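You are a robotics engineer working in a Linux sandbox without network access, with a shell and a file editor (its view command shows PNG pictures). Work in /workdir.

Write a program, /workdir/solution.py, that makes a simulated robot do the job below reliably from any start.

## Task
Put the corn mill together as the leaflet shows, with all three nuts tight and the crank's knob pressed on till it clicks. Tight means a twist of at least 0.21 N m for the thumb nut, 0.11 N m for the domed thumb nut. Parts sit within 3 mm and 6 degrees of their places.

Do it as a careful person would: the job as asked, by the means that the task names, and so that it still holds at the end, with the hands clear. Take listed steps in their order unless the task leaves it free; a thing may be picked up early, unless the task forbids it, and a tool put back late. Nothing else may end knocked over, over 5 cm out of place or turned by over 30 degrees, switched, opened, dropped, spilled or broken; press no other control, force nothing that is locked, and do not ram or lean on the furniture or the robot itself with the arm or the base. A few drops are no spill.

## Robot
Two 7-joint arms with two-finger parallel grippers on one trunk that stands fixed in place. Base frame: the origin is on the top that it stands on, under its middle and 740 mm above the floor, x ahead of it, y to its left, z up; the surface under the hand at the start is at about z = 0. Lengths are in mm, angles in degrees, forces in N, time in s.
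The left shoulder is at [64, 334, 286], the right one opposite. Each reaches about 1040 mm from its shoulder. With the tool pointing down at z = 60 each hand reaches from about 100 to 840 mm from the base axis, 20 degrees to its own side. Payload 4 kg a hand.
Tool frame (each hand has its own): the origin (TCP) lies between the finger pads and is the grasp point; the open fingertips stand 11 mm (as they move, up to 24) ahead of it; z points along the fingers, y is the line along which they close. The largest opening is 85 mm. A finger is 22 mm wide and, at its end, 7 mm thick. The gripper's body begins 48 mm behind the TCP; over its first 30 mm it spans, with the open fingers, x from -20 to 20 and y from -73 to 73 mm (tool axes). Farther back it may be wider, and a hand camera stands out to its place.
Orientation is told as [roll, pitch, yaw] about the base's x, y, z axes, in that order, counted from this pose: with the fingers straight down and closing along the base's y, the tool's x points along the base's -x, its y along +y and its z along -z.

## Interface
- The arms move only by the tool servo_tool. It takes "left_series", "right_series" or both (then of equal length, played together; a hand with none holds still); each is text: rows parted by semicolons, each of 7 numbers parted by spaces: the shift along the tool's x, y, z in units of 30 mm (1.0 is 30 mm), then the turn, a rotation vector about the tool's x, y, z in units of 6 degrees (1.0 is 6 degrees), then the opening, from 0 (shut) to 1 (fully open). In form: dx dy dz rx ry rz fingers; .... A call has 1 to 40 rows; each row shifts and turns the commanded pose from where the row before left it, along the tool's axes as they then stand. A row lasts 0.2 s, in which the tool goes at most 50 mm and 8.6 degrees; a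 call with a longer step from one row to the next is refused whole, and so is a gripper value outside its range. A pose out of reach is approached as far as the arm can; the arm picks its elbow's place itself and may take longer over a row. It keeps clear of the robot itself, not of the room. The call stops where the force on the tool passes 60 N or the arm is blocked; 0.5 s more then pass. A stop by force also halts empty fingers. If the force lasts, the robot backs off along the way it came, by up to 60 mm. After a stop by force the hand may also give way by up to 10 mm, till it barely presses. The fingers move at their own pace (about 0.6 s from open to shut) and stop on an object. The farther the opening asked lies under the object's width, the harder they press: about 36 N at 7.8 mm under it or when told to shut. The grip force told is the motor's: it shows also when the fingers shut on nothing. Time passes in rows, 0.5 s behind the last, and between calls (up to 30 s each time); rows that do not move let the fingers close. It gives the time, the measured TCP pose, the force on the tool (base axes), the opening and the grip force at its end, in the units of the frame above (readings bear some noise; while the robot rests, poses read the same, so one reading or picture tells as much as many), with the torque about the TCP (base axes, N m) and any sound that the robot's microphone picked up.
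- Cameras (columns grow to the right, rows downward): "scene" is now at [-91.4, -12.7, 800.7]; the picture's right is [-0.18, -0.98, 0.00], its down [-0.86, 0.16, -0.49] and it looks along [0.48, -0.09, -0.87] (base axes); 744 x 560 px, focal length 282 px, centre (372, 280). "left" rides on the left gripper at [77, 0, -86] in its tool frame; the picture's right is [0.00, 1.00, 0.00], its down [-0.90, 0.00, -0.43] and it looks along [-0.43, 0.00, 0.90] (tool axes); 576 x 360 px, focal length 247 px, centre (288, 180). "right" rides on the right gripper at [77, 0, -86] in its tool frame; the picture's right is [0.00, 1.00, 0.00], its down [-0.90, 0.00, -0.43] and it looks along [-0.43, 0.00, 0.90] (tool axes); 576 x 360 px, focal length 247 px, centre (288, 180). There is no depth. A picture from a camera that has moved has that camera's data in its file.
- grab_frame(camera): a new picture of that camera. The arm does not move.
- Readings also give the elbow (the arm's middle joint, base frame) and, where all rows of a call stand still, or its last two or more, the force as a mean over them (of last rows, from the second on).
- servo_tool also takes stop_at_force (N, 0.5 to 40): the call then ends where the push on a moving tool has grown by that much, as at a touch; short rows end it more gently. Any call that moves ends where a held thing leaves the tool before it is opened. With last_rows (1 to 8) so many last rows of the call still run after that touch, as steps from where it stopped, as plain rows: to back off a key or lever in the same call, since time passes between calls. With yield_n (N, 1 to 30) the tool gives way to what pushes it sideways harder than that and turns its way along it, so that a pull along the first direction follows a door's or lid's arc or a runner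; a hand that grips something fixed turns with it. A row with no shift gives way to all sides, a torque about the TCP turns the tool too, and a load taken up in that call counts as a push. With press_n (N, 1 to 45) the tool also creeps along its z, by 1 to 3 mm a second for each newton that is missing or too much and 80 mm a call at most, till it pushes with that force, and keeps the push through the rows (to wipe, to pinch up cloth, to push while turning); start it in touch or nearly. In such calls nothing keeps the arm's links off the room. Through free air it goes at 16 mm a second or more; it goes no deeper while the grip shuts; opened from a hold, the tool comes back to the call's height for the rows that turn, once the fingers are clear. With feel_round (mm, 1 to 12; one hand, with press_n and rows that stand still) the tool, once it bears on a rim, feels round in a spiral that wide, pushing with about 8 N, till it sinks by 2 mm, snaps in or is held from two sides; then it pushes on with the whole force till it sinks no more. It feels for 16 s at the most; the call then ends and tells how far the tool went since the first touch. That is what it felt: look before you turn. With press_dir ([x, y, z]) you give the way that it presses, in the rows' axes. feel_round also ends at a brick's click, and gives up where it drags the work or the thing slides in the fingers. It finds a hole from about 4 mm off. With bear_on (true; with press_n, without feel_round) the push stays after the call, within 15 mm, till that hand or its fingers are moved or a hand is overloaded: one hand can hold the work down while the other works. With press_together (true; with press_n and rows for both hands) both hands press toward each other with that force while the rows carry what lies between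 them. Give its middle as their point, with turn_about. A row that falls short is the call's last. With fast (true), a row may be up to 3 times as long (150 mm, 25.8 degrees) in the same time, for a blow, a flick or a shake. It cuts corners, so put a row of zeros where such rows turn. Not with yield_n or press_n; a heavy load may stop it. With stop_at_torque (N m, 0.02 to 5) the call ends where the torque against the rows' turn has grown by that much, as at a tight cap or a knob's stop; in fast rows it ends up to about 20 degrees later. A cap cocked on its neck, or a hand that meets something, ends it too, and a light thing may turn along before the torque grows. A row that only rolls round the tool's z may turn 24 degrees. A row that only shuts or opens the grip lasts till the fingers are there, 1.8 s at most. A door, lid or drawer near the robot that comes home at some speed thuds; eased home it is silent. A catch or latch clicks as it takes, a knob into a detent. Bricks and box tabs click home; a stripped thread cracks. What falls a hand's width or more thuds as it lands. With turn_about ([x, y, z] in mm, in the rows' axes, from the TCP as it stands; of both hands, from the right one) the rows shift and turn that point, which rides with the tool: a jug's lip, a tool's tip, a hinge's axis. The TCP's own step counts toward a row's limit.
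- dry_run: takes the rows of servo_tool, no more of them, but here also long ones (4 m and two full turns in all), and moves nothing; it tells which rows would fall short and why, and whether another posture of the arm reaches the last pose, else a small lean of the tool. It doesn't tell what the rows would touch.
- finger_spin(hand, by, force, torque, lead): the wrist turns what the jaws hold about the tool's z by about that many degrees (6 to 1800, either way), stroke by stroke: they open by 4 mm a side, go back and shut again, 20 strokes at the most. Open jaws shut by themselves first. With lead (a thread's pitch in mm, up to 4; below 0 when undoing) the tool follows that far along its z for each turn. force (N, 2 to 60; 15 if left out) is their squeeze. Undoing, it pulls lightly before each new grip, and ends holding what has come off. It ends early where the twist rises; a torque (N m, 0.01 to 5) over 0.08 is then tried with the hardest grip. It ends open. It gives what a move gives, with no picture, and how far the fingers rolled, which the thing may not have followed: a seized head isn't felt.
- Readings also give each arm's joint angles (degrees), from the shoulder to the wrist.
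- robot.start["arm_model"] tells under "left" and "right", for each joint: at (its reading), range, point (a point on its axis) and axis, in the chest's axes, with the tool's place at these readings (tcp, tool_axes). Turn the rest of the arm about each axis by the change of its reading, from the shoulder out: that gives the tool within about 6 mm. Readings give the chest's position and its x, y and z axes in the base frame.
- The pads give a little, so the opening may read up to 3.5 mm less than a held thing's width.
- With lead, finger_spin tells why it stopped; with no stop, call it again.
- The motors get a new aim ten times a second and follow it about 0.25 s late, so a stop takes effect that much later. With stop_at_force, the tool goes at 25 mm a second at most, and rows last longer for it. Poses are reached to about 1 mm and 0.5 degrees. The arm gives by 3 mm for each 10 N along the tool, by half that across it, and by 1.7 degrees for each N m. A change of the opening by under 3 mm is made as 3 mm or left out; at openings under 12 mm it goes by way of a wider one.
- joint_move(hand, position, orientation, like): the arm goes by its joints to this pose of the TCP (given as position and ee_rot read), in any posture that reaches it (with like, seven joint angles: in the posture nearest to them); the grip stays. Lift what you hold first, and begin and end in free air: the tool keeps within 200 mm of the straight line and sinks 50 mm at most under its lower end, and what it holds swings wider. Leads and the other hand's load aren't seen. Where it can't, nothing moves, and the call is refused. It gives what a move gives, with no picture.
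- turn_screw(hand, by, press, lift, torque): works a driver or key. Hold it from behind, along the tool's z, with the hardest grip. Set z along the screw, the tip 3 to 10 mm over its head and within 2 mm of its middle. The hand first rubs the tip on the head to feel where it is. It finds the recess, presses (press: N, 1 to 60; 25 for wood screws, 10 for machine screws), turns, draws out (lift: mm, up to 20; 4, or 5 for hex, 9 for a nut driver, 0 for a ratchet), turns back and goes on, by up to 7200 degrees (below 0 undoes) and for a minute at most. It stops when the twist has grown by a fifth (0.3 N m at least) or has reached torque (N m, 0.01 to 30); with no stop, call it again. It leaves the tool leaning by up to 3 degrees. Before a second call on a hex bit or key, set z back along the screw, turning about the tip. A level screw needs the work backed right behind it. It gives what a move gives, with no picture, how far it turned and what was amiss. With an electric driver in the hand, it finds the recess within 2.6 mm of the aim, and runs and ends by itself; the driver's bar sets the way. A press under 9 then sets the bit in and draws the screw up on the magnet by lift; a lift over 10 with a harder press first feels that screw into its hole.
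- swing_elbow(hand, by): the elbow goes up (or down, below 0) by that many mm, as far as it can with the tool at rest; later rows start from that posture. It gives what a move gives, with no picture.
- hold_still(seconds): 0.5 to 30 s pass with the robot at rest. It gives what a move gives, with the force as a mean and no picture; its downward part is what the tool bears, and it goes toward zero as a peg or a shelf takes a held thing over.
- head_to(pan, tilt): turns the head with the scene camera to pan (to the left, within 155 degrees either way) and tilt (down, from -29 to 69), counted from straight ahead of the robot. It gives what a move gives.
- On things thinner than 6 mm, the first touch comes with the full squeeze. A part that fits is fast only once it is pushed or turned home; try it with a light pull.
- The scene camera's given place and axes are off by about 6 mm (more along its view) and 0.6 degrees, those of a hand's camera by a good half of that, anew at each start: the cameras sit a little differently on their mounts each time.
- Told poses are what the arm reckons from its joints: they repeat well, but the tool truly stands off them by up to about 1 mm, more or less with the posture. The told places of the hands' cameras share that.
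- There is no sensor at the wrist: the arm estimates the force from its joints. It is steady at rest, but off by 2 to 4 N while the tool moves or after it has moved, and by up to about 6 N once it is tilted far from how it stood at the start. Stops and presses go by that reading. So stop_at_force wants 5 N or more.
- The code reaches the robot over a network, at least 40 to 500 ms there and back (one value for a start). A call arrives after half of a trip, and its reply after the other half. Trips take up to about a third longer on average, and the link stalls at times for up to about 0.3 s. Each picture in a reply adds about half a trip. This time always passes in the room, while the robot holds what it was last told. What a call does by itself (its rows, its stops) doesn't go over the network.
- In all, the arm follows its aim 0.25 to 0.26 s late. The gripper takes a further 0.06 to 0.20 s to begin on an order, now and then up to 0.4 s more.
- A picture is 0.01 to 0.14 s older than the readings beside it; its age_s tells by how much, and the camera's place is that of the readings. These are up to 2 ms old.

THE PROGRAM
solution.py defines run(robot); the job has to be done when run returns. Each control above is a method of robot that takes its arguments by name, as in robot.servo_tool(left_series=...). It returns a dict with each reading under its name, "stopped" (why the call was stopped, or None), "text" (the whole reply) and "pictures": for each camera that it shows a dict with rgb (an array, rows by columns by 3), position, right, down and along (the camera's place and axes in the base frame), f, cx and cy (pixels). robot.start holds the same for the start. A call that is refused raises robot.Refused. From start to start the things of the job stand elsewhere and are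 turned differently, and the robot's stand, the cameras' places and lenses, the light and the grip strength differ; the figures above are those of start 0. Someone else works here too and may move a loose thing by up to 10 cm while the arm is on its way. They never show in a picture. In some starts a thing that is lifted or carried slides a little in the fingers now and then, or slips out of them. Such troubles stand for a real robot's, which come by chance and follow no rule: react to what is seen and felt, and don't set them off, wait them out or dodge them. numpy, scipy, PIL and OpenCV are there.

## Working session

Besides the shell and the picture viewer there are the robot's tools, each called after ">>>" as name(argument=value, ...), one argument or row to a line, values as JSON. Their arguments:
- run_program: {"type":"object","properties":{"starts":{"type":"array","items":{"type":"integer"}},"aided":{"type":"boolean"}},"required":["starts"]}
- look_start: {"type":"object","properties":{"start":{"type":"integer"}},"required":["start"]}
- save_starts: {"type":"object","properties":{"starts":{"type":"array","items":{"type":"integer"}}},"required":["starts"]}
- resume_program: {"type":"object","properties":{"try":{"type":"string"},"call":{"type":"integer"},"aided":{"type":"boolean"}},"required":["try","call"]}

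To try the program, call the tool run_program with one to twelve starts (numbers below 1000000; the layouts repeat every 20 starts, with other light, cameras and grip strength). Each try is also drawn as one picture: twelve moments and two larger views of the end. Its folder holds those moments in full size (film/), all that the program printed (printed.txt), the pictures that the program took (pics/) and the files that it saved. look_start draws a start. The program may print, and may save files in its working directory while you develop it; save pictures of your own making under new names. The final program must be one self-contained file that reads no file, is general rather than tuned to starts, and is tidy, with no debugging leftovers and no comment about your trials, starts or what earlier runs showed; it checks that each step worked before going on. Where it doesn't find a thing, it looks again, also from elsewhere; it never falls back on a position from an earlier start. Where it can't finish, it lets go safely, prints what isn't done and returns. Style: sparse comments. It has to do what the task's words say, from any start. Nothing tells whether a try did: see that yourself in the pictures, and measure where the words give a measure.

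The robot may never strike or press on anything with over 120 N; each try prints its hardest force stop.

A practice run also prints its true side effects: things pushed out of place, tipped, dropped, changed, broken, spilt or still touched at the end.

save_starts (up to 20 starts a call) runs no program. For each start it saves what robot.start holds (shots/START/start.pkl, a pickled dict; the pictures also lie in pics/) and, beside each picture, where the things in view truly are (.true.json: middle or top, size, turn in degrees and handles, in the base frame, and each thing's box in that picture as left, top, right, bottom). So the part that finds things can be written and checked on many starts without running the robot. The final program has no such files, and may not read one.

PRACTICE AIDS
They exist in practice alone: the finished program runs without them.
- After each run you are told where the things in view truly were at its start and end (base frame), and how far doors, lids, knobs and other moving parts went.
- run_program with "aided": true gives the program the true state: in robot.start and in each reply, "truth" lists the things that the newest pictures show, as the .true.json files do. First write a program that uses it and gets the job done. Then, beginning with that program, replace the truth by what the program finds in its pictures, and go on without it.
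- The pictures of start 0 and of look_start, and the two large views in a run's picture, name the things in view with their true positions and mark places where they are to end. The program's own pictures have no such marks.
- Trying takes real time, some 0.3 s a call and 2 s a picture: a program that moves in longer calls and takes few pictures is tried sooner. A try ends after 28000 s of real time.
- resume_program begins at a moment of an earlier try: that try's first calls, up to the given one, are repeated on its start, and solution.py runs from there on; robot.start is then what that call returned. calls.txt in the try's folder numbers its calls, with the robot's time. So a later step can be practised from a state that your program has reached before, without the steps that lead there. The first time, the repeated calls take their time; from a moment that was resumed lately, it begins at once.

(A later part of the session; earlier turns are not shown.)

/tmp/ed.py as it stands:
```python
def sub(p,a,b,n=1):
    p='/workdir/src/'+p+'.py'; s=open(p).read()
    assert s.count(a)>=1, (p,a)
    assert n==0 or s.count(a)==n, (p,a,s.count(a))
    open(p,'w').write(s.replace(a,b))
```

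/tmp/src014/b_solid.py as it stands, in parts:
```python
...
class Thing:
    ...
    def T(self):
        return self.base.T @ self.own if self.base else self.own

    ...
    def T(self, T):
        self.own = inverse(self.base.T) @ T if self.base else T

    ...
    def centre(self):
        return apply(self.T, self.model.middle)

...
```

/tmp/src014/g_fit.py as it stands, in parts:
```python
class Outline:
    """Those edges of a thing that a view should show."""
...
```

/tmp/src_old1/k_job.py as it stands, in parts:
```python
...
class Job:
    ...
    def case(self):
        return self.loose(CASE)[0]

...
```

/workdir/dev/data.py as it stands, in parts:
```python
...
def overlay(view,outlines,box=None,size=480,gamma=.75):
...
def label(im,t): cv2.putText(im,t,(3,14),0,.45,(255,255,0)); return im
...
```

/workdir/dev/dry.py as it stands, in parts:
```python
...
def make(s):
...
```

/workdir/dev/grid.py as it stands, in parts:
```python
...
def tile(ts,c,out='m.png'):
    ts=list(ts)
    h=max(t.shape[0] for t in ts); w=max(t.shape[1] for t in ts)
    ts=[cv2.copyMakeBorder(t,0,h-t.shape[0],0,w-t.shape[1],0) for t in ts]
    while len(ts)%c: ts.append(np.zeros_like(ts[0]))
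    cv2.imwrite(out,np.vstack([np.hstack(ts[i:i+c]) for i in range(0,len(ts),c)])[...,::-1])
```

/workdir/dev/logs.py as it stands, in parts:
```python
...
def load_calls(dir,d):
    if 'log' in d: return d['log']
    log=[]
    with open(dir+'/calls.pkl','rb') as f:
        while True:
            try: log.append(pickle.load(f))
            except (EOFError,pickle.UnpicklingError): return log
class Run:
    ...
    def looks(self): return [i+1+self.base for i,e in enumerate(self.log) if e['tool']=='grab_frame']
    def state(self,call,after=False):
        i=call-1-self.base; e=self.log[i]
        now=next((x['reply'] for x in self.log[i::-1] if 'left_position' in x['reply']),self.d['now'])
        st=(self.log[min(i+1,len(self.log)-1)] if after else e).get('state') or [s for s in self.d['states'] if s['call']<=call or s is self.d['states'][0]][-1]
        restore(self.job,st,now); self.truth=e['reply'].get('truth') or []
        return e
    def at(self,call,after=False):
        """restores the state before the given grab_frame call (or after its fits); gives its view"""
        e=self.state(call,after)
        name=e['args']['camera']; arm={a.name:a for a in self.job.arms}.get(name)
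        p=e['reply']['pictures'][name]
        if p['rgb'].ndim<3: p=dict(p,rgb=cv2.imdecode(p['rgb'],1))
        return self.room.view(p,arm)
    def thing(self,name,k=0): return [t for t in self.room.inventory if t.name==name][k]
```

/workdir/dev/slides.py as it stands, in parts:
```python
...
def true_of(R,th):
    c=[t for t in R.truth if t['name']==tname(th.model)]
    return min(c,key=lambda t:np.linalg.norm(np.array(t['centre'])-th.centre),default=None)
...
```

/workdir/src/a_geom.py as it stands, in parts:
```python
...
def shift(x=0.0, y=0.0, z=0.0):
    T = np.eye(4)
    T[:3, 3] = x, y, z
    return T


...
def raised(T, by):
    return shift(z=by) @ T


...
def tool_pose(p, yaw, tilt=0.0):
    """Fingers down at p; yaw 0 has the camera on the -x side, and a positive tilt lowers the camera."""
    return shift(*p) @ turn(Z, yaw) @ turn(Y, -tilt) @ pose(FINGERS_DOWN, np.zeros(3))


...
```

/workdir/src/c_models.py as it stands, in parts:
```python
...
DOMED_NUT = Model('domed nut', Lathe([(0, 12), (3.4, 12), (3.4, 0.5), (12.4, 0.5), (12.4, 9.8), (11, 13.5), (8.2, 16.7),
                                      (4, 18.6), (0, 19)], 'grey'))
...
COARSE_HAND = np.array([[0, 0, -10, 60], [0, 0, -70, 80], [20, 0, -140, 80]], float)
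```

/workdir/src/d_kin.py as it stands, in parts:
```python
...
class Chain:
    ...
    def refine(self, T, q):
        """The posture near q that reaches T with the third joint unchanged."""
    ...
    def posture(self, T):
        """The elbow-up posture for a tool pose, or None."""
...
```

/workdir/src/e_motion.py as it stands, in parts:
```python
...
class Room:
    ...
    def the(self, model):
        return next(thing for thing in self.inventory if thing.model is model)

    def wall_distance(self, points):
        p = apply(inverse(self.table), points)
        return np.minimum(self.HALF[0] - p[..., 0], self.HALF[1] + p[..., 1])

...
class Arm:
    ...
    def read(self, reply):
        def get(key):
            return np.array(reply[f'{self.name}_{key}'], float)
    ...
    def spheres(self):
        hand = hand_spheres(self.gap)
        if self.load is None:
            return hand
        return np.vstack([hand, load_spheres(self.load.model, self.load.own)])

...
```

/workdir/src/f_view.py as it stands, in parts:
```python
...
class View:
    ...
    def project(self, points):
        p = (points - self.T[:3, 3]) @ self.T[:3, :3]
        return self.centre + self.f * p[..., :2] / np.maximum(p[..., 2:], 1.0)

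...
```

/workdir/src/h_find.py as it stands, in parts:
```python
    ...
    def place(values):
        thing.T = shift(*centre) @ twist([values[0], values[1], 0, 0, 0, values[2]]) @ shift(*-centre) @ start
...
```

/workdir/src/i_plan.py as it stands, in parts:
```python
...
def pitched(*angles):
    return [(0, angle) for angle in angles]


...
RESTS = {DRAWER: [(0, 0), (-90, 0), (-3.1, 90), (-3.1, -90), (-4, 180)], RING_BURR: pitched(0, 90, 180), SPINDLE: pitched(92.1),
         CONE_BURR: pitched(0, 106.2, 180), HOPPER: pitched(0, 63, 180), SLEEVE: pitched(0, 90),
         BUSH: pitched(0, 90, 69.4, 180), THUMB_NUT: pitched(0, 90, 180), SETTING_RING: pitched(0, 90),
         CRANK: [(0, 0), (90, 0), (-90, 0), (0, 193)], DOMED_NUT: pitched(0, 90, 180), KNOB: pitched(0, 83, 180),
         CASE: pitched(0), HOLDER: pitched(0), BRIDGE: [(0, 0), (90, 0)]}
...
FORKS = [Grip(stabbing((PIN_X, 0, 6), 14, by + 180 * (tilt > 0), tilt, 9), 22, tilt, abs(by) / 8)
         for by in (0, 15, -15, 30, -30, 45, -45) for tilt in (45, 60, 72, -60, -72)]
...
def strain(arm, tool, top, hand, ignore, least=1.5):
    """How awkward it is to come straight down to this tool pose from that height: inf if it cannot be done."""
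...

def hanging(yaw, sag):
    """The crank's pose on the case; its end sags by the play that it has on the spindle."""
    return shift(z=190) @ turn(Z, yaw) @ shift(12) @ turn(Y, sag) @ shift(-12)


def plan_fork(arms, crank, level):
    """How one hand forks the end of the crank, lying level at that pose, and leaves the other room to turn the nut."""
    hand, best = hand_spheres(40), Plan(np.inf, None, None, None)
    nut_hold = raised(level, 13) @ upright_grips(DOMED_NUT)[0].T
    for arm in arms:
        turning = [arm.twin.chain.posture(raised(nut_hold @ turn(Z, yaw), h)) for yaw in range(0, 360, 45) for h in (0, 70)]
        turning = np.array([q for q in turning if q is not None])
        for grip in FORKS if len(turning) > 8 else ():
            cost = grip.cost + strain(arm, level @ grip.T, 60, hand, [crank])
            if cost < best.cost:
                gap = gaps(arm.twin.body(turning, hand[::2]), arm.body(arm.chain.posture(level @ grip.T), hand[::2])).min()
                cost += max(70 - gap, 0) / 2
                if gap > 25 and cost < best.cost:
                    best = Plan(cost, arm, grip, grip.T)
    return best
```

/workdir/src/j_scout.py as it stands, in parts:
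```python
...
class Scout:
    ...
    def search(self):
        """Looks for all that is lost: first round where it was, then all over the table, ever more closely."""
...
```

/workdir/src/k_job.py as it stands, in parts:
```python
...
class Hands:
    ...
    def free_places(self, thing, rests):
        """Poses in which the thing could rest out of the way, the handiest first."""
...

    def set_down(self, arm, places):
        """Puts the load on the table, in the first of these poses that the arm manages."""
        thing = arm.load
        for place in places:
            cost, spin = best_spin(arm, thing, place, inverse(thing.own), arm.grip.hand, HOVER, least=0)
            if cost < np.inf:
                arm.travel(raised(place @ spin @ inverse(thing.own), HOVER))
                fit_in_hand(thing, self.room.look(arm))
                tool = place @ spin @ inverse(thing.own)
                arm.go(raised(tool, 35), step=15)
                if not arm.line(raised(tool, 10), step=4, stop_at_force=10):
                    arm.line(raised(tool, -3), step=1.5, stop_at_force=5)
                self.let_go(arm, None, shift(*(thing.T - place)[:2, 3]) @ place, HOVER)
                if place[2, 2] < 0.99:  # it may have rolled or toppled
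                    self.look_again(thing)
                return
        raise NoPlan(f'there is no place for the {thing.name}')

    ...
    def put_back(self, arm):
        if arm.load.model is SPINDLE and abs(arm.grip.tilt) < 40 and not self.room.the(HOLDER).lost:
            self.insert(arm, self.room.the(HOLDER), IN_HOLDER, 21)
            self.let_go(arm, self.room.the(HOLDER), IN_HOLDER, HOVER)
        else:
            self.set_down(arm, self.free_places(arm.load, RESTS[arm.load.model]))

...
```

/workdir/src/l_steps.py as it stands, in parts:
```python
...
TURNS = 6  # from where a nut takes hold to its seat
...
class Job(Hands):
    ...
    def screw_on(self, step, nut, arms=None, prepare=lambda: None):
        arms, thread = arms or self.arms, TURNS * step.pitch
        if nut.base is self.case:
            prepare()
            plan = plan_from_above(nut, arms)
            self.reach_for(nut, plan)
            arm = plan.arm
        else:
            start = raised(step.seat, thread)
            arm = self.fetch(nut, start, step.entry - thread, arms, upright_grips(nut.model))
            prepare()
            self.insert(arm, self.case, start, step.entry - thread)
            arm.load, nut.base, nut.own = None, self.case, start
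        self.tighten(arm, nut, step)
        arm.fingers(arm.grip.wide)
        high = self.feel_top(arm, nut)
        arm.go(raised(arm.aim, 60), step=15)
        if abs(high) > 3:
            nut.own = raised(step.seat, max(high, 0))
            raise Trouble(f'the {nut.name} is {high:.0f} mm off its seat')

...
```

```bash
cd /workdir && export OMP_NUM_THREADS=1 OPENBLAS_NUM_THREADS=1; grep -c leant runs/*/notes.txt | grep -v ":0"; cat dev/run_drop.py; python - <<'E'
exec(open('/tmp/ed.py').read())
sub('i_plan','''def hanging(yaw, sag):''','''def elbow_room(arm, seat):
    """How far the arm stays from the walls as it turns a nut on that seat, and its elbow swings to either side."""
    postures = [(tool, arm.chain.posture(tool)) for tool in (seat @ tool_pose(25 * Z, yaw) for yaw in (0, 120, 240))]
    swung = [arm.chain.refine(tool, q + [0, 0, by, 0, 0, 0, 0]) for tool, q in postures if q is not None for by in (-50, 50)]
    bodies = [arm.chain.spheres(q, COARSE_HAND) for q in swung if q is not None]
    return min(((arm.room.wall_distance(centres) - radii).min() for centres, radii in bodies), default=-np.inf)


def hanging(yaw, sag):''')
E
cat > /tmp/t1.py <<'E'
exec(open('/workdir/dev/dry.py').read().split("if __name__")[0])
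for s in range(20):
    sim,job=make(s)
    print(s,[[int(max(elbow_room(a,job.case.T@shift(x,0,z)),-999)) for a in job.arms] for x,z in((88,162),(-88,162),(0,203))])
E
python /tmp/t1.py
```

```text
runs/017_start47/notes.txt:6

TRUE_NAMES={'CASE':'corn mill case','DRAWER':'meal drawer','BUSH':'brass bush','DOMED_NUT':'domed thumb nut','KNOB':'crank knob'}
def true_name(m): return next((v for k,v in TRUE_NAMES.items() if globals()[k] is m), m.name)
def compare(th):
    for e in LOG[::-1][:30]:
        c=[t for t in e['reply'].get('truth') or [] if t['name']==true_name(th.model)]
        if c:
            t=min(c,key=lambda t:np.linalg.norm(np.array(t['centre'])-th.centre)); h=th.hull
            return note('COMPARE',th.name,'lost' if th.lost else 'found','belief',(h.min(0)+h.max(0))/2,th.T[2,:3],'truth',t['centre'],t['tilt'],t['yaw'],t['foot_top_z'])
    note('COMPARE',th.name,'lost' if th.lost else 'found','no truth')
def run(robot):
    tap, states = Tap(robot, robot.start), []
    def save(): pickle.dump(dict(start=robot.start, now=robot.start, states=states, state=None), open('log.pkl', 'wb'))
    rnd=np.random.default_rng(int(abs(sum(robot.start['left_position'])+sum(robot.start['right_position']))*10)+SEED)
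    job = Job(tap); JOB.append(job); room=job.room
    search, take, due = job.scout.search, job.take, set()
    def search_():
        wanted=[t for t in room.inventory if t.lost and t.own is not None]
        views=search()
        for t in wanted: compare(t)
        return views
    def take_(thing, plan):
        take(thing, plan)
        if thing.model not in due: return
        due.discard(thing.model); arm=plan.arm
        places=job.free_places(thing,[(0,0)])
        for n in range(600):
            phi=rnd.uniform(*((110,150) if n<300 and rnd_high else (70,110)))
            a=rnd.uniform(0,2*np.pi)
            T=turn(Z,rnd.uniform(0,360))@turn([np.cos(a),np.sin(a),0],phi)@shift(*-thing.model.middle)
            h=rnd.uniform(40,80+n%300/2)
            T=shift(*places[rnd.integers(len(places))%(3*len(places)//8+1)][:2,3],h-apply(T,thing.model.hull)[:,2].min())@T
            tool=T@inverse(thing.own); q=arm.chain.posture(tool); hand=hand_spheres(FULL_GAP)
            if q is None or tool[2,2]>0.3 or arm.chain.slack(q)<8 or room.clearance(arm,q,np.vstack([hand,arm.spheres()]),other=False)[0]<25 or (apply(tool,hand[:,:3])[:,2]-hand[:,3]).min()<30: continue
            try: arm.travel(tool)
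            except NoWay: continue
            note('DROP',thing.name,phi,h,T[:3,3])
            arm.load=None; thing.ride_on(None); thing.lost=True
            arm.fingers(FULL_GAP); arm.call('hold_still',seconds=1)
            arm.line(shift(*-tool[:3,2]*60)@tool); arm.setbacks=[]; room.errand=None
            raise Trouble('dropped on purpose')
    job.scout.search, job.take = search_, take_
    def stand_up(model):
        for attempt in range(5):
            try:
                if attempt: job.withdraw()
                job.scout.catch_up([model])
                for arm in job.arms:
                    if arm.load: job.put_back(arm)
                th=room.the(model)
                if th.lost: return note('RESULT',model.name,'lost')
                if model in due:
                    plans=sorted(ways_to_take(th,job.arms,GRIPS[model]),key=lambda p:p.cost-abs(p.grip.tilt)/2)
                    if not plans: return note('RESULT',model.name,'no take')
                    job.take(th,plans[0]); job.put_back(plans[0].arm); return note('RESULT',model.name,'not dropped')
                ups=GRIPS[model] if model in (DRAWER,CRANK) else upright_grips(model)
                k=[s.model for s in STEPS].index(model); seat=hanging(0,0) if model is CRANK else STEPS[k].seat
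                job.prepare(th,job.case.T@seat,60,job.arms,ups)
                if th.T[2,2]>.99:
                    job.scout.examine(th); compare(th)
                return note('RESULT',model.name,'done')
            except Trouble as t:
                note('TROUBLE',str(t)); job.weigh(t)
                if isinstance(t,NoPlan): break
        note('RESULT',model.name,'failed')
    try:
        job.arms[0].call('hold_still', seconds=0.5); states.append(state_of(job,0)); save()
        job.scout.catch_up([CASE])
        late=[CRANK]+list(rnd.choice([THUMB_NUT,DOMED_NUT,KNOB,SETTING_RING],2,replace=False))
        early=list(rnd.choice([DRAWER,RING_BURR,SPINDLE,CONE_BURR,HOPPER,SLEEVE,BRIDGE,BUSH],5,replace=False))
        note('plan',[m.name for m in late+early])
        for m in late:
            note('=== stand up',m.name); due.add(m); rnd_high=rnd.random()<.6; job.weigh(None); stand_up(m); due.clear(); job.withdraw()
        due.update(early)
        for i,step in enumerate(STEPS[:9]):
            if not due: break
            rnd_high=rnd.random()<.6
            job.arms[0].call('hold_still', seconds=0.5); states.append(state_of(job,i)); note('=== step',i); save()
            dropped=step.model in due; ok=job.do(step)
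            if dropped or not ok: note('RESULT',step.model.name,'fitted' if ok else 'failed')
            if not ok and i in (1,2,5,6,7): break
        job.leave(); room.look(); print('end')
    except Exception:
        note(traceback.format_exc()[-1500:]); print(traceback.format_exc()[-150:])
    finally:
        save()
SEED=0
0 [[340, 267], [172, 172], [256, 256]]
1 [[168, 168], [333, 288], [251, 251]]
2 [[194, 91], [200, 92], [197, 92]]
3 [[213, 132], [205, 176], [209, 175]]
4 [[231, 173], [216, 188], [223, 187]]
5 [[369, 230], [236, 230], [302, 230]]
6 [[218, 127], [215, 128], [217, 128]]
7 [[23, 205], [10, 208], [13, 207]]
8 [[245, 134], [245, 135], [245, 134]]
9 [[253, 147], [214, 148], [234, 148]]
10 [[366, 276], [279, 269], [366, 275]]
11 [[194, 194], [193, 193], [194, 194]]
12 [[224, 224], [250, 250], [237, 237]]
13 [[249, 230], [198, 198], [224, 224]]
14 [[208, 184], [268, 229], [238, 228]]
15 [[441, 227], [304, 227], [391, 227]]
16 [[232, 129], [221, 139], [227, 138]]
17 [[212, 212], [249, 249], [230, 230]]
18 [[232, 153], [219, 219], [226, 214]]
19 [[207, 100], [198, 101], [202, 100]]
```

```bash
cd /workdir && export OMP_NUM_THREADS=1 OPENBLAS_NUM_THREADS=1; python - <<'E'
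exec(open('/tmp/ed.py').read())
sub('i_plan','''        for grip in FORKS if len(turning) > 8 else ():
            cost = grip.cost + strain(arm, level @ grip.T, 60, hand, [crank])
''','''        cramped = max(80 - elbow_room(arm.twin, raised(level, 13)), 0)
        for grip in FORKS if len(turning) > 8 else ():
            cost = grip.cost + cramped + strain(arm, level @ grip.T, 60, hand, [crank])
''')
sub('l_steps','''        arms, thread = arms or self.arms, TURNS * step.pitch
''','''        arms = arms or [arm for arm in self.arms if elbow_room(arm, self.case.T @ step.seat) > 50] or self.arms
        thread = TURNS * step.pitch
''')
E
sed -i 's/return dict(self.reply(),\*\*{.fingers rolled.:1080},stopped=None if self.spins%2 else .torque asked for.)/return dict(self.reply(),**{"fingers rolled":1080},stopped=None if self.spins%2 else "torque asked for")/' dev/dry.py; (python dev/dry.py 2 > /tmp/dry_a.txt &); python dev/dry.py 7; cat /tmp/dry_a.txt; grep -n "=== step 13" -A45 runs/017_start42/notes.txt | cut -c1-170 | grep -v "glance\|>> "
```

```text
ring burr: the left arm has no free way
7 [] 64s 93 5201 high 5/39 <set aside crank [0. 0. 1.]> crank:r15/15 drawe:r40/17 ring :l15/7 <TROUBLE the left arm has no free way> ring :l30/20 spind:l30/14 cone :l30/16 hoppe:r30/11 sleev:r0/10 sleev:l45/19 bridg:r0/3 bush:r0/2 <set aside thumb nut [0. 0. 1.]> thumb:r30/14 thumb:r0/1 thumb:r0/8 setti:r0/2 <crank yaw 180> crank:r15/9 <fork left 35.8 45> domed:r0/1 <set aside knob [0. 0. 1.]> knob:r45/17 knob:r0/1
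2 [] 46s 80 5025 high 1/32 <set aside thumb nut [0. 0. 1.]> thumb:l0/4 drawe:r20/24 ring :l45/23 spind:l0/10 cone :l30/11 hoppe:r-30/11 sleev:l0/1 sleev:l0/2 bridg:l0/2 bush:r0/4 <set aside thumb nut [0. 0. 1.]> thumb:r45/18 thumb:l0/10 thumb:l0/2 setti:l0/1 <crank yaw 0> crank:l0/6 <fork right 20.9 45> <set aside domed nut [0. 0. 1.]> domed:r40/22 domed:l0/1 <set aside knob [0. 0. 1.]> knob:r-45/18 knob:l0/2
328:[535 1585s] === step 13
329-[538 1590s] confirm case 0.84 0.36 [-0.05 -0.02  0.  ] 0.04
330-[538 1590s] crank 0.63 0.24 0.64
331-[538 1590s] fork right 20.87 45
332-[538 1590s] set aside domed nut [ 242.95 -100.13    0.  ] [0. 0. 1.]
333-[538 1590s] reach for domed nut right 50 23.74
334-[542 1603s] confirm domed nut 0.76 1.0 [-1.69  0.73  0.  ] 0.0
335-[542 1603s] rivals []
336-[544 1605s] confirm domed nut 0.68 1.0 [ 0.23 -0.75  0.  ] -0.0
339-[547 1610s] gripped 24.8 24.7 25.7 [-2.5  0.7  2.5]
340-[552 1617s] in hand domed nut 0.53 -0.32 0.59
341-[555 1623s] let go domed nut [ 0.    0.   -0.32] [ 0.2 -0.4  2.3]
342-[558 1627s] reach for domed nut left 0 1.47
343-[562 1636s] confirm domed nut 0.42 1.0 [-1.38  0.19  0.  ] 0.0
344-[562 1636s] rivals []
345-[564 1638s] confirm domed nut 0.6 1.0 [2.21 0.04 0.  ] 0.0
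347-[567 1643s] gripped 24.5 24.7 26.0 [-1.   0.3 -1.4]
349-[569 1646s] TROUBLE the domed nut slipped out of the fingers
350-[575 1656s] swept 129 1 1.0
351-[575 1656s] found domed nut 0.72 [217.08 -86.     9.55] 1.0 [(0.6, 'domed nut', 6, 0.0), (0.49, 'domed nut', 6, -1.0)]
352-[579 1665s] found domed nut 0.53 [223.22 -88.32   9.55] 1.0 [(0.47, 'domed nut', 5, 0.0), (0.47, 'domed nut', 4, 0.0)]
353-[579 1665s] still lost []
354-[581 1672s] confirm case 0.84 0.36 [0.05 0.16 0.  ] 0.01
355-[581 1672s] crank 0.63 0.19 0.65
356-[581 1672s] fork right 20.87 45
357-[581 1672s] reach for domed nut left 0 3.61
358-[585 1684s] confirm domed nut 0.8 1.0 [-3.07  3.45  0.  ] -0.0
359-[587 1686s] confirm domed nut 0.54 1.0 [-1.72  0.93  0.  ] 0.0
362-[590 1691s] gripped 24.5 24.7 25.8 [-2.   0.3 -0.9]
364-[592 1693s] TROUBLE the domed nut slipped out of the fingers
365-[597 1702s] swept 128 1 5.0
366-[597 1702s] found domed nut 0.62 [216.23 -83.66   9.05] -1.0 [(0.61, 'domed nut', 4, 0.0), (0.5, 'domed nut', 1, 1.0)]
367-[602 1714s] found domed nut 0.76 [216.18 -84.2    9.05] -1.0 [(0.58, 'domed nut', 5, 0.0), (0.57, 'domed nut', 5, 0.0)]
368-[602 1714s] still lost []
369-[605 1725s] confirm case 0.77 0.36 [-0.27  0.55  0.  ] 0.02
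370-[605 1725s] crank 0.52 0.03 0.52
371-[605 1725s] fork right 20.87 45
372-[605 1725s] set aside domed nut [221.07 -87.55  12.4 ] [-1.  0.  0.]
373-[605 1725s] reach for domed nut left 122 59.22
```

```bash
cd /workdir && export OMP_NUM_THREADS=1 OPENBLAS_NUM_THREADS=1; python - <<'E'
exec(open('/tmp/ed.py').read())
sub('i_plan','max(80 - elbow_room(arm.twin','max(30 - elbow_room(arm.twin')
E
cat > /tmp/t1.py <<'E'
exec(open('/workdir/dev/slides.py').read().split("if __name__")[0])
R=Run('017_start42'); ims=[]
for c in R.looks():
    if 556<c<604:
        v=R.at(c,True); th=R.thing('domed nut'); t=true_of(R,th)
        if t:
            print(c,th.centre.round(1),th.T[2,2].round(1),t['centre'],t['tilt']); px=v.project(np.array([t['centre']]))[0]
            ims.append(label(overlay(v,[Outline(v,th)],(px-30,px+30),300),str(c)))
tile(ims,4)
E
python /tmp/t1.py;  sed -n 373,400p runs/017_start42/notes.txt | cut -c1-170
```

```text
562 [240.9 -99.5   9.6] 1.0 [243.0, -100.0, 10.0] 0
564 [243.2 -99.5   9.6] 1.0 [243.0, -100.0, 10.0] 0
575 [217.1 -86.    9.6] 1.0 [220.0, -85.0, 11.0] 145
577 [217.1 -86.    9.6] 1.0 [220.0, -85.0, 11.0] 145
579 [223.2 -88.3   9.6] 1.0 [220.0, -85.0, 11.0] 145
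581 [223.2 -88.3   9.6] 1.0 [220.0, -85.0, 11.0] 145
585 [220.1 -84.9   9.6] 1.0 [220.0, -85.0, 11.0] 145
587 [218.4 -83.9   9.6] 1.0 [220.0, -85.0, 11.0] 145
597 [216.2 -83.7   9. ] -1.0 [216.0, -84.0, 10.0] 180
600 [216.2 -83.7   9. ] -1.0 [216.0, -84.0, 10.0] 180
602 [216.2 -84.2   9. ] -1.0 [216.0, -84.0, 10.0] 180
[605 1725s] reach for domed nut left 122 59.22
[608 1754s] confirm domed nut 0.67 1.0 [ 0.21 -0.1   0.  ] 0.0
[610 1756s] confirm domed nut 0.51 1.0 [-0.83  0.35  0.  ] -0.0
[610 1756s] glance knob 0.59 1.0
[610 1756s] glance domed nut 0.67 1.0
[613 1761s] gripped 24.5 24.7 25.8 [-0.3  0.6 -0.4]
[615 1764s] TROUBLE the right arm is in the way
[619 1780s] confirm case 0.81 0.36 [ 0.46 -0.68  0.  ] -0.02
[619 1780s] crank 0.67 0.05 0.67
[619 1780s] fork right 20.87 45
[623 1797s] in hand domed nut 0.28 -0.96 0.42
[626 1803s] let go domed nut [1.34 0.   0.  ] [-1.2  1.5  0.8]
[632 1812s] swept 126 1 4.5
[632 1812s] found domed nut 0.67 [220.33 -81.46  12.4 ] 0.0 [(0.49, 'domed nut', 4, 1.0), (0.47, 'domed nut', 1, 0.0)]
[637 1824s] found domed nut 0.76 [219.72 -81.6   12.4 ] 0.0 [(0.72, 'domed nut', 0, 0.0), (0.59, 'domed nut', 6, 0.0)]
[637 1824s] still lost []
[637 1824s] set aside domed nut [221.07 -78.     0.  ] [0. 0. 1.]
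[637 1824s] reach for domed nut right -60 35.7
[640 1830s] confirm domed nut 0.7 1.0 [-0.34 -0.72  0.  ] -0.0
[642 1833s] confirm domed nut 0.84 1.0 [0.58 0.42 0.  ] 0.0
[642 1833s] glance domed nut 0.71 1.0
[645 1838s] gripped 24.8 24.7 25.5 [0.2 0.7 1.9]
[650 1849s] in hand domed nut 0.79 -0.07 0.8
[653 1856s] let go domed nut [0.   0.   0.08] [-0.5  0.9  4.6]
[656 1859s] reach for domed nut left 0 13.71
[660 1869s] confirm domed nut 0.51 1.0 [-0.33  2.75  0.  ] 0.0
[662 1871s] confirm domed nut 0.57 1.0 [ 0.81 -2.28  0.  ] -0.0
[662 1871s] glance domed nut 0.51 1.0
```

View /workdir/m.png

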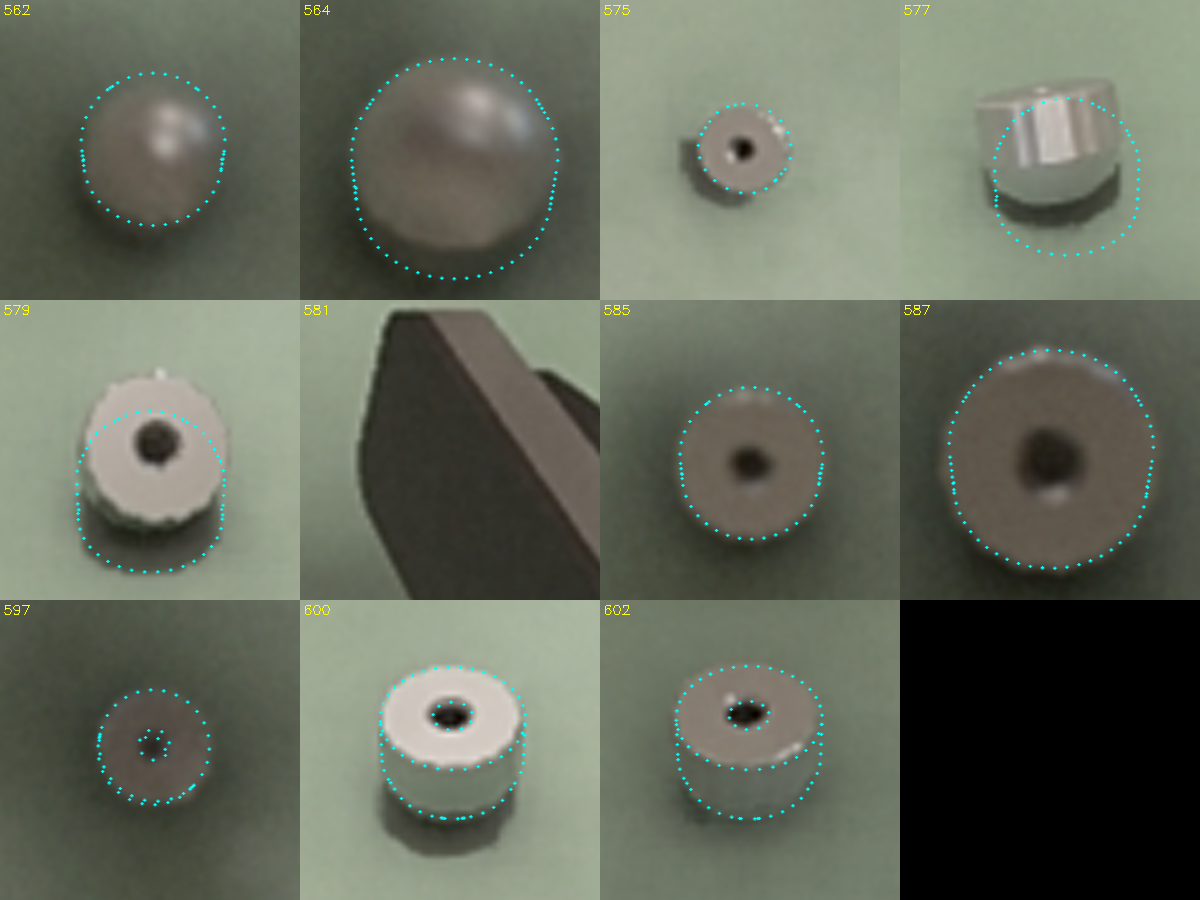

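```bash
cd /workdir && export OMP_NUM_THREADS=1 OPENBLAS_NUM_THREADS=1; cat > /tmp/t1.py <<'E'
exec(open('/workdir/dev/slides.py').read().split("if __name__")[0])
import collections
res=collections.defaultdict(collections.Counter)
for name in sorted(glob.glob('/workdir/runs/01[2-8]_*')):
    try: d=pickle.load(open(name+'/log.pkl','rb')); log=load_calls(name,d)
    except Exception as e: continue
    seen=collections.Counter()
    for e in log:
        for t in e['reply'].get('truth') or []:
            if t['name'] in NAMES and t['tilt']>3 and t['foot_top_z'][0]<2 and t['name']!='leaflet':
                seen[t['name'],t['tilt'],round(t['centre'][0]/4),round(t['centre'][1]/4),t['centre'][2]]+=1
    for k,n in seen.items():
        if n>1: res[k[0]][k[1],k[4]]+=1
for k,v in res.items(): print(k,sorted(v.items()))
E
python /tmp/t1.py; du -sh runs; df -h . | tail -1
```

```text
crank knob [((82, 15.0), 1), ((83, 15.0), 67), ((83, 16.0), 1)]
setting ring [((90, -723.0), 1), ((90, 16.0), 1), ((90, 17.0), 3), ((180, 8.0), 2)]
thumb nut [((90, 15.0), 6), ((180, 8.0), 12)]
meal drawer [((4, 25.0), 1), ((90, 44.0), 3)]
brass bush [((70, 12.0), 1), ((180, 12.0), 3)]
sleeve [((90, 10.0), 7)]
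ring burr [((90, 27.0), 1), ((90, 28.0), 3), ((166, 12.0), 1), ((180, 13.0), 1)]
cone burr [((106, 14.0), 1), ((106, 15.0), 1), ((180, 16.0), 1)]
crank [((91, 11.0), 3), ((167, 7.0), 1)]
spindle [((92, 7.0), 5)]
domed thumb nut [((90, 13.0), 8), ((145, 11.0), 1), ((180, 10.0), 4)]
hopper [((63, 42.0), 2)]
bridge [((90, 16.0), 1), ((90, 101.0), 1), ((180, 6.0), 1)]
3.8G	runs
/dev/vda        252G  5.4G   76G   7% /
```

```bash
cd /workdir && export OMP_NUM_THREADS=1 OPENBLAS_NUM_THREADS=1; python - <<'E'
exec(open('/tmp/ed.py').read())
sub('i_plan','DOMED_NUT: pitched(0, 90, 180)','DOMED_NUT: pitched(0, 90, 145, 180)')
sub('k_job','''    def set_down(self, arm, places):
        """Puts the load on the table, in the first of these poses that the arm manages."""
''','''    def set_down(self, arm, places, check=False):
        """Puts the load on the table, in the first of these poses that the arm manages."""
''')
sub('k_job','''                if place[2, 2] < 0.99:  # it may have rolled or toppled''','''                if check or place[2, 2] < 0.99:  # it may have rolled or toppled''')
sub('k_job','''self.set_down(arm, self.free_places(arm.load, RESTS[arm.load.model]))''','''self.set_down(arm, self.free_places(arm.load, RESTS[arm.load.model]), check=True)''')
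E
cat > /tmp/t1.py <<'E'
exec(open('/workdir/dev/slides.py').read().split("if __name__")[0])
def note(*a): print(*[round(float(x),2) if isinstance(x,(float,np.floating)) else x for x in a])
for name,model,calls in (('017_start42',DOMED_NUT,(575,577,579)),('017_start42',DOMED_NUT,(597,600,602)),('017_start42',DOMED_NUT,(632,634,635,636,637))):
    R=Run(name); calls=[c for c in calls if c in R.looks()]; views=[R.at(c) for c in calls]; R.state(calls[0]); sc=R.job.scout
    it=iter([views[:1]]+[[]]*9); sc.sweep=lambda *a: next(it)
    more=iter(views[1:]); sc.look_closely=lambda *a: next(more,None)
    t0=time.time(); sc.search(); th=R.room.the(model); print(name,th.lost,th.centre,th.T[2,:3],sc.examined and 'examined',R.room.floor,time.time()-t0)
R.state(615,True)
print([a.q.round() for a in R.job.arms],[a.busy for a in R.job.arms])
for c in range(613,624): e=R.state(c,True); print(c,e['tool'],e['args'].get('hand',list(e['args'])[0]),[a.q.round() for a in R.job.arms])
E
python /tmp/t1.py | cut -c1-200; cat dev/dry_rest.py
```

```text
found domed nut 0.73 [218.66 -86.73   9.71] -0.82 [(0.72, 'domed nut', 2, 1.0), (0.6, 'domed nut', 5, 0.0)]
found domed nut 0.56 [219.77 -86.31   9.71] -0.82 [(0.53, 'domed nut', 4, 1.0), (0.53, 'domed nut', 0, -0.8)]
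still lost []
017_start42 False [219.77 -86.31   9.71] [-0.57  0.   -0.82] examined 100.0 2.8951709270477295
found domed nut 0.62 [216.23 -83.66   9.05] -1.0 [(0.61, 'domed nut', 4, 0.0), (0.56, 'domed nut', 3, -0.8)]
found domed nut 0.76 [216.18 -84.2    9.05] -1.0 [(0.58, 'domed nut', 5, 0.0), (0.57, 'domed nut', 5, 0.0)]
still lost []
017_start42 False [216.18 -84.2    9.05] [-0.  0. -1.] examined 100.0 2.361992359161377
found domed nut 0.67 [220.33 -81.46  12.4 ] 0.0 [(0.49, 'domed nut', 4, 1.0), (0.47, 'domed nut', 1, 0.0)]
found domed nut 0.76 [219.72 -81.6   12.4 ] 0.0 [(0.72, 'domed nut', 0, 0.0), (0.59, 'domed nut', 6, 0.0)]
still lost []
017_start42 False [219.72 -81.6   12.4 ] [-1.  0.  0.] examined 100.0 2.509876251220703
[array([ 44.,  61.,  -0.,  71., -36.,  96., 149.]), array([  1., -22.,   0., 100.,   0., 102.,   9.])] [False, False]
613 servo_tool left_series [array([ 44.,  70.,   0.,  70., -36.,  90., 154.]), array([  1., -22.,   0., 100.,   0., 102.,   9.])]
614 servo_tool left_series [array([ 43.,  67.,  -0.,  71., -36.,  91., 152.]), array([  1., -22.,   0., 100.,   0., 102.,   9.])]
615 servo_tool left_series [array([ 44.,  61.,  -0.,  71., -36.,  96., 149.]), array([  1., -22.,   0., 100.,   0., 102.,   9.])]
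616 servo_tool left_series [array([ 44.,  51.,  -1.,  69., -37., 106., 142.]), array([  1., -22.,   0., 100.,   0., 102.,   9.])]
617 joint_move left [array([-26., -22.,   2., 100.,   1., 102., 118.]), array([  1., -22.,   0., 100.,   0., 102.,   9.])]
618 joint_move right [array([-26., -22.,   2., 100.,   1., 102., 118.]), array([ 77.,  20.,  -0.,  84.,  28.,  72., -85.])]
619 grab_frame camera [array([-26., -22.,   2., 100.,   1., 102., 118.]), array([ 77.,  20.,  -0.,  84.,  28.,  72., -85.])]
620 joint_move right [array([-26., -22.,   2., 100.,   1., 102., 118.]), array([ -2., -22.,  -1., 100.,  -0., 102., -84.])]
621 joint_move left [array([ 39.,  32.,  -1.,  70.,  -6., 100.,  18.]), array([ -2., -22.,  -1., 100.,  -0., 102., -84.])]
622 joint_move left [array([ 62.,  53.,   0.,  67.,  -9.,  91., -14.]), array([ -2., -22.,  -1., 100.,  -0., 102., -84.])]
623 grab_frame camera [array([ 62.,  53.,   0.,  67.,  -9.,  91., -14.]), array([ -2., -22.,  -1., 100.,  -0., 102., -84.])]
"""Each part in each of its rests, on the kinematic stand-in: python dev/dry_rest.py layouts..."""
exec(open('/workdir/dev/dry.py').read().split("if __name__")[0])
only=[a.replace('_',' ') for a in sys.argv[1:] if not a.isdigit()]
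for s in [int(a) for a in sys.argv[1:] if a.isdigit()]:
    rnd=np.random.default_rng(s)
    for k,step in enumerate(STEPS):
        if k in (6,10) or only and step.model.name not in only: continue
        for rest in RESTS[step.model][step.model is not SPINDLE:]:
            sim,job=make(s); OUT.clear(); t0=time.time(); job.scout.catch_up=lambda n:None
            for a in job.arms: a.park()
            try:
                for st in STEPS[:k]:
                    with contextlib.suppress(Trouble):
                        th=job.part_for(st); th.base,th.own=job.case,st.seat if st.model is not CRANK else hanging(180*(s==15),3)
                th=job.part_for(step); c=th.centre+(step.model is SPINDLE)*np.array([0,90,0]); th.base=None
                for n in range(200):
                    th.own=shift(*(c[:2]+rnd.normal(0,5+n,2)))@turn(Z,rnd.uniform(0,360))@top_view(step.model,rest)[0]
                    if min(o.distance(th.hull).min() for o in job.room.things if o is not th)>3 and job.room.edge_distance(th.hull).min()>5 and job.room.fixed_distance(th.hull).min()>5: break
                where=th.centre.round()
                print=lambda *a:None
                ok=job.do(step)
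            except Exception: ok=False; OUT.append(traceback.format_exc()[-500:])
            finally: print=__builtins__.print
            print(s,'OK ' if ok else 'FAIL',step.model.name,rest,where[:2],'%.0fs'%(time.time()-t0),' '.join(OUT)[:330],flush=True)
```

```bash
cd /workdir && ls && wc -l src/*.py dev/*.py && cat dev/build.py && cat dev/run_dev.py && cat dev/harness.py
```

```text
dev
m.png
m0.png
m1.png
old
pics
runs
shots
show2.py
show_truth.py
solution.py
src
start0
    93 src/a_geom.py
   181 src/b_solid.py
    49 src/c_models.py
   102 src/d_kin.py
   347 src/e_motion.py
   102 src/f_view.py
   103 src/g_fit.py
   285 src/h_find.py
   231 src/i_plan.py
   289 src/j_scout.py
   276 src/k_job.py
   297 src/l_steps.py
    53 dev/base.py
    13 dev/build.py
    68 dev/bundle.py
    11 dev/chk_survey.py
    21 dev/crops.py
    52 dev/data.py
    15 dev/drops.py
    80 dev/dry.py
    24 dev/dry_rest.py
    22 dev/fake.py
    25 dev/grid.py
    47 dev/harness.py
    22 dev/inhand.py
    17 dev/inhand2.py
    50 dev/kin.py
    23 dev/layouts.py
    13 dev/lib.py
    31 dev/logs.py
    28 dev/mk_cands.py
    22 dev/mk_close.py
    17 dev/mk_feats.py
    17 dev/mont.py
    27 dev/params.py
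    22 dev/refusals.py
    50 dev/run_aided.py
    20 dev/run_dev.py
    87 dev/run_drop.py
    19 dev/run_scout.py
    87 dev/run_side.py
    41 dev/run_survey.py
     5 dev/show_ims.py
    20 dev/side.py
    22 dev/slides.py
    32 dev/survey_core.py
    14 dev/svy.py
    32 dev/t_boost.py
    26 dev/t_col.py
    10 dev/t_crank.py
    13 dev/t_dr.py
    28 dev/t_find.py
    13 dev/t_fit.py
    14 dev/t_ident.py
     5 dev/t_leaf.py
    12 dev/t_leaf2.py
    17 dev/t_map.py
    48 dev/t_pads.py
    16 dev/t_park.py
    25 dev/t_plan.py
    18 dev/t_rest.py
    14 dev/t_spot.py
    22 dev/t_table.py
     7 dev/tl.py
    40 dev/why.py
  3832 total
"""build.py runner last [run step]"""
import sys,glob,pickle,base64,zlib,numpy as np
s=''.join(open(f).read() for f in sorted(glob.glob('/workdir/src/*.py')))+open('/workdir/dev/harness.py').read()
s+='LAST = %s\n'%sys.argv[2]
if len(sys.argv)>3:
    d=pickle.load(open(f'/workdir/runs/{sys.argv[3]}/log.pkl','rb'))
    st=dict([x for x in d['states'] if x['step']==int(sys.argv[4])][-1]); st['start']={k:v for k,v in d['start'].items() if k not in('truth','text')}
    st['start']['pictures']={k:dict(p,rgb=p['rgb'] if k=='scene' else p['rgb']*0) for k,p in st['start']['pictures'].items()}
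    s+='import zlib\nSTATE = pickle.loads(zlib.decompress(base64.b64decode(%r)))\nBASE = STATE["call"]\n'%base64.b64encode(zlib.compress(pickle.dumps(st)))
    print('resume at call',st['call'],glob.glob(f'/workdir/runs/{sys.argv[3]}*'))
else: s+='STATE, BASE = None, 0\n'
s+=open(f'/workdir/dev/run_{sys.argv[1]}.py').read()
open('/workdir/solution.py','w').write(s); compile(s,'s','exec')

def run(robot):
    first_ = STATE['start'] if STATE else robot.start
    tap, states = Tap(robot, first_), []
    def save(): pickle.dump(dict(start=first_, now=robot.start, states=states, state=STATE), open('log.pkl', 'wb'))
    try:
        job = Job(tap); JOB.append(job)
        if STATE: restore(job, STATE, robot.start); job.scout.surveyed = True
        for i, step in enumerate(STEPS):
            if (STATE['step'] if STATE else 0) <= i and i in LAST:
                job.arms[0].call('hold_still', seconds=0.5)
                states.append(state_of(job, i)); note('=== step', i); save()
                if not job.do(step): print('FAILED', i); note('FAILED', i); break
        job.arms[0].call('hold_still', seconds=0.5)
        states.append(state_of(job, max(LAST) + 1)); note('=== end')
        job.leave(); job.room.look(); print('end')
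    except Exception:
        note(traceback.format_exc()[-1500:]); print(traceback.format_exc()[-150:])
    finally:
        save()

import pickle, base64, traceback, time, io
np.set_printoptions(precision=2, suppress=True, linewidth=170)
LOG, JOB = [], []
NOTES = open('notes.txt', 'w') if __name__ != '__main__' else None
def note(*a):
    print('[%d %.0fs]' % (len(LOG) + BASE, next((e['reply']['time'] for e in LOG[::-1] if 'time' in e['reply']), 0)), *[round(float(x), 2) if isinstance(x, (float, np.floating)) else x[:70] if isinstance(x, str) and x.startswith('stopped') else x for x in a], file=NOTES, flush=True)
def pack(r):
    return dict(r, pictures={k: dict(p, rgb=cv2.imencode('.png', p['rgb'])[1]) for k, p in (r.get('pictures') or {}).items()})
class Tap:
    def __init__(self, robot, start):
        self._r, self.start, self.Refused = robot, start, robot.Refused
    def __getattr__(self, name):
        def f(**k):
            t0, st = time.time(), JOB and state_of(JOB[0], -1)
            try: r = getattr(self._r, name)(**k)
            except self.Refused as e:
                note('REFUSED', name, str(e)[:300], {a: np.round(b) for a, b in k.items() if a in ('position', 'like')}, JOB and [a.q.round() for a in JOB[0].arms]); REFUSED.append(len(LOG)); raise
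            LOG.append(dict(tool=name, args=k, reply=pack(r), state=st, wall=(t0, time.time())))
            if SINK: pickle.dump(LOG[-1], SINK); SINK.flush(); LOG[-1] = dict(reply={k: r[k] for k in ('time', 'truth') if k in r})
            extra = [l for l in r.get('text', '').split('\n') if not l.startswith(('time', 'left_', 'right_', 'chest', 'head', 'left j', 'right j')) and 'by as much as was asked' not in l]
            if extra and name != 'grab_frame': note('   >>', name, ' | '.join(extra)[:500])
            return r
        return f
REFUSED, SINK = [], open('calls.pkl', 'wb') if __name__ != '__main__' else None
def state_of(job, step):
    th = job.room.inventory
    def base(t): return None if t.base is None else th.index(t.base) if t.base in th else t.base.name
    def grip(a): return next(((m.name, (G + SPARE_GRIPS[m]).index(a.grip)) for m, G in GRIPS.items() if a.grip in G + SPARE_GRIPS[m]), None)
    return dict(step=step, call=len(LOG) + BASE, table=job.room.table, floor=job.room.floor, things=[(t.name, t.own, base(t), t.lost) for t in th],
                arms=[(a.camera, a.aim, a.opening, grip(a), a.busy) for a in job.arms])
def restore(job, st, now):
    room = job.room
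    models = {m.name: m for m in globals().values() if isinstance(m, Model)}
    room.table, room.floor = st['table'], st.get('floor', 100.)
    if room.table is not None:
        cells = apply(room.table, list(itertools.product(range(-385, 386, 22), range(-583, 584, 22), [10])))
        job.scout.cells = cells[room.fixed_distance(cells) > 10]
    room.inventory = [Thing(models[n], T, None, bool(lost and lost[0])) for n, T, b, *lost in st['things']]
    for t, (n, T, b, *_) in zip(room.inventory, st['things']):
        if b is not None: t.base = room.inventory[b] if isinstance(b, int) else job.arms[b == 'right']
        if t.model is CASE: job.case = t
    for a, (c, aim, o, *more) in zip(job.arms, st['arms']):
        if 'left_position' in now: a.read(now)
        a.camera, a.aim, a.opening = c, aim, o
        a.load = next((t for t in room.inventory if t.base is a), None)
        if more: a.grip, a.busy = more[0] and ((GRIPS[models[more[0][0]]] + SPARE_GRIPS[models[more[0][0]]]) * 3)[more[0][1]], more[1]
```

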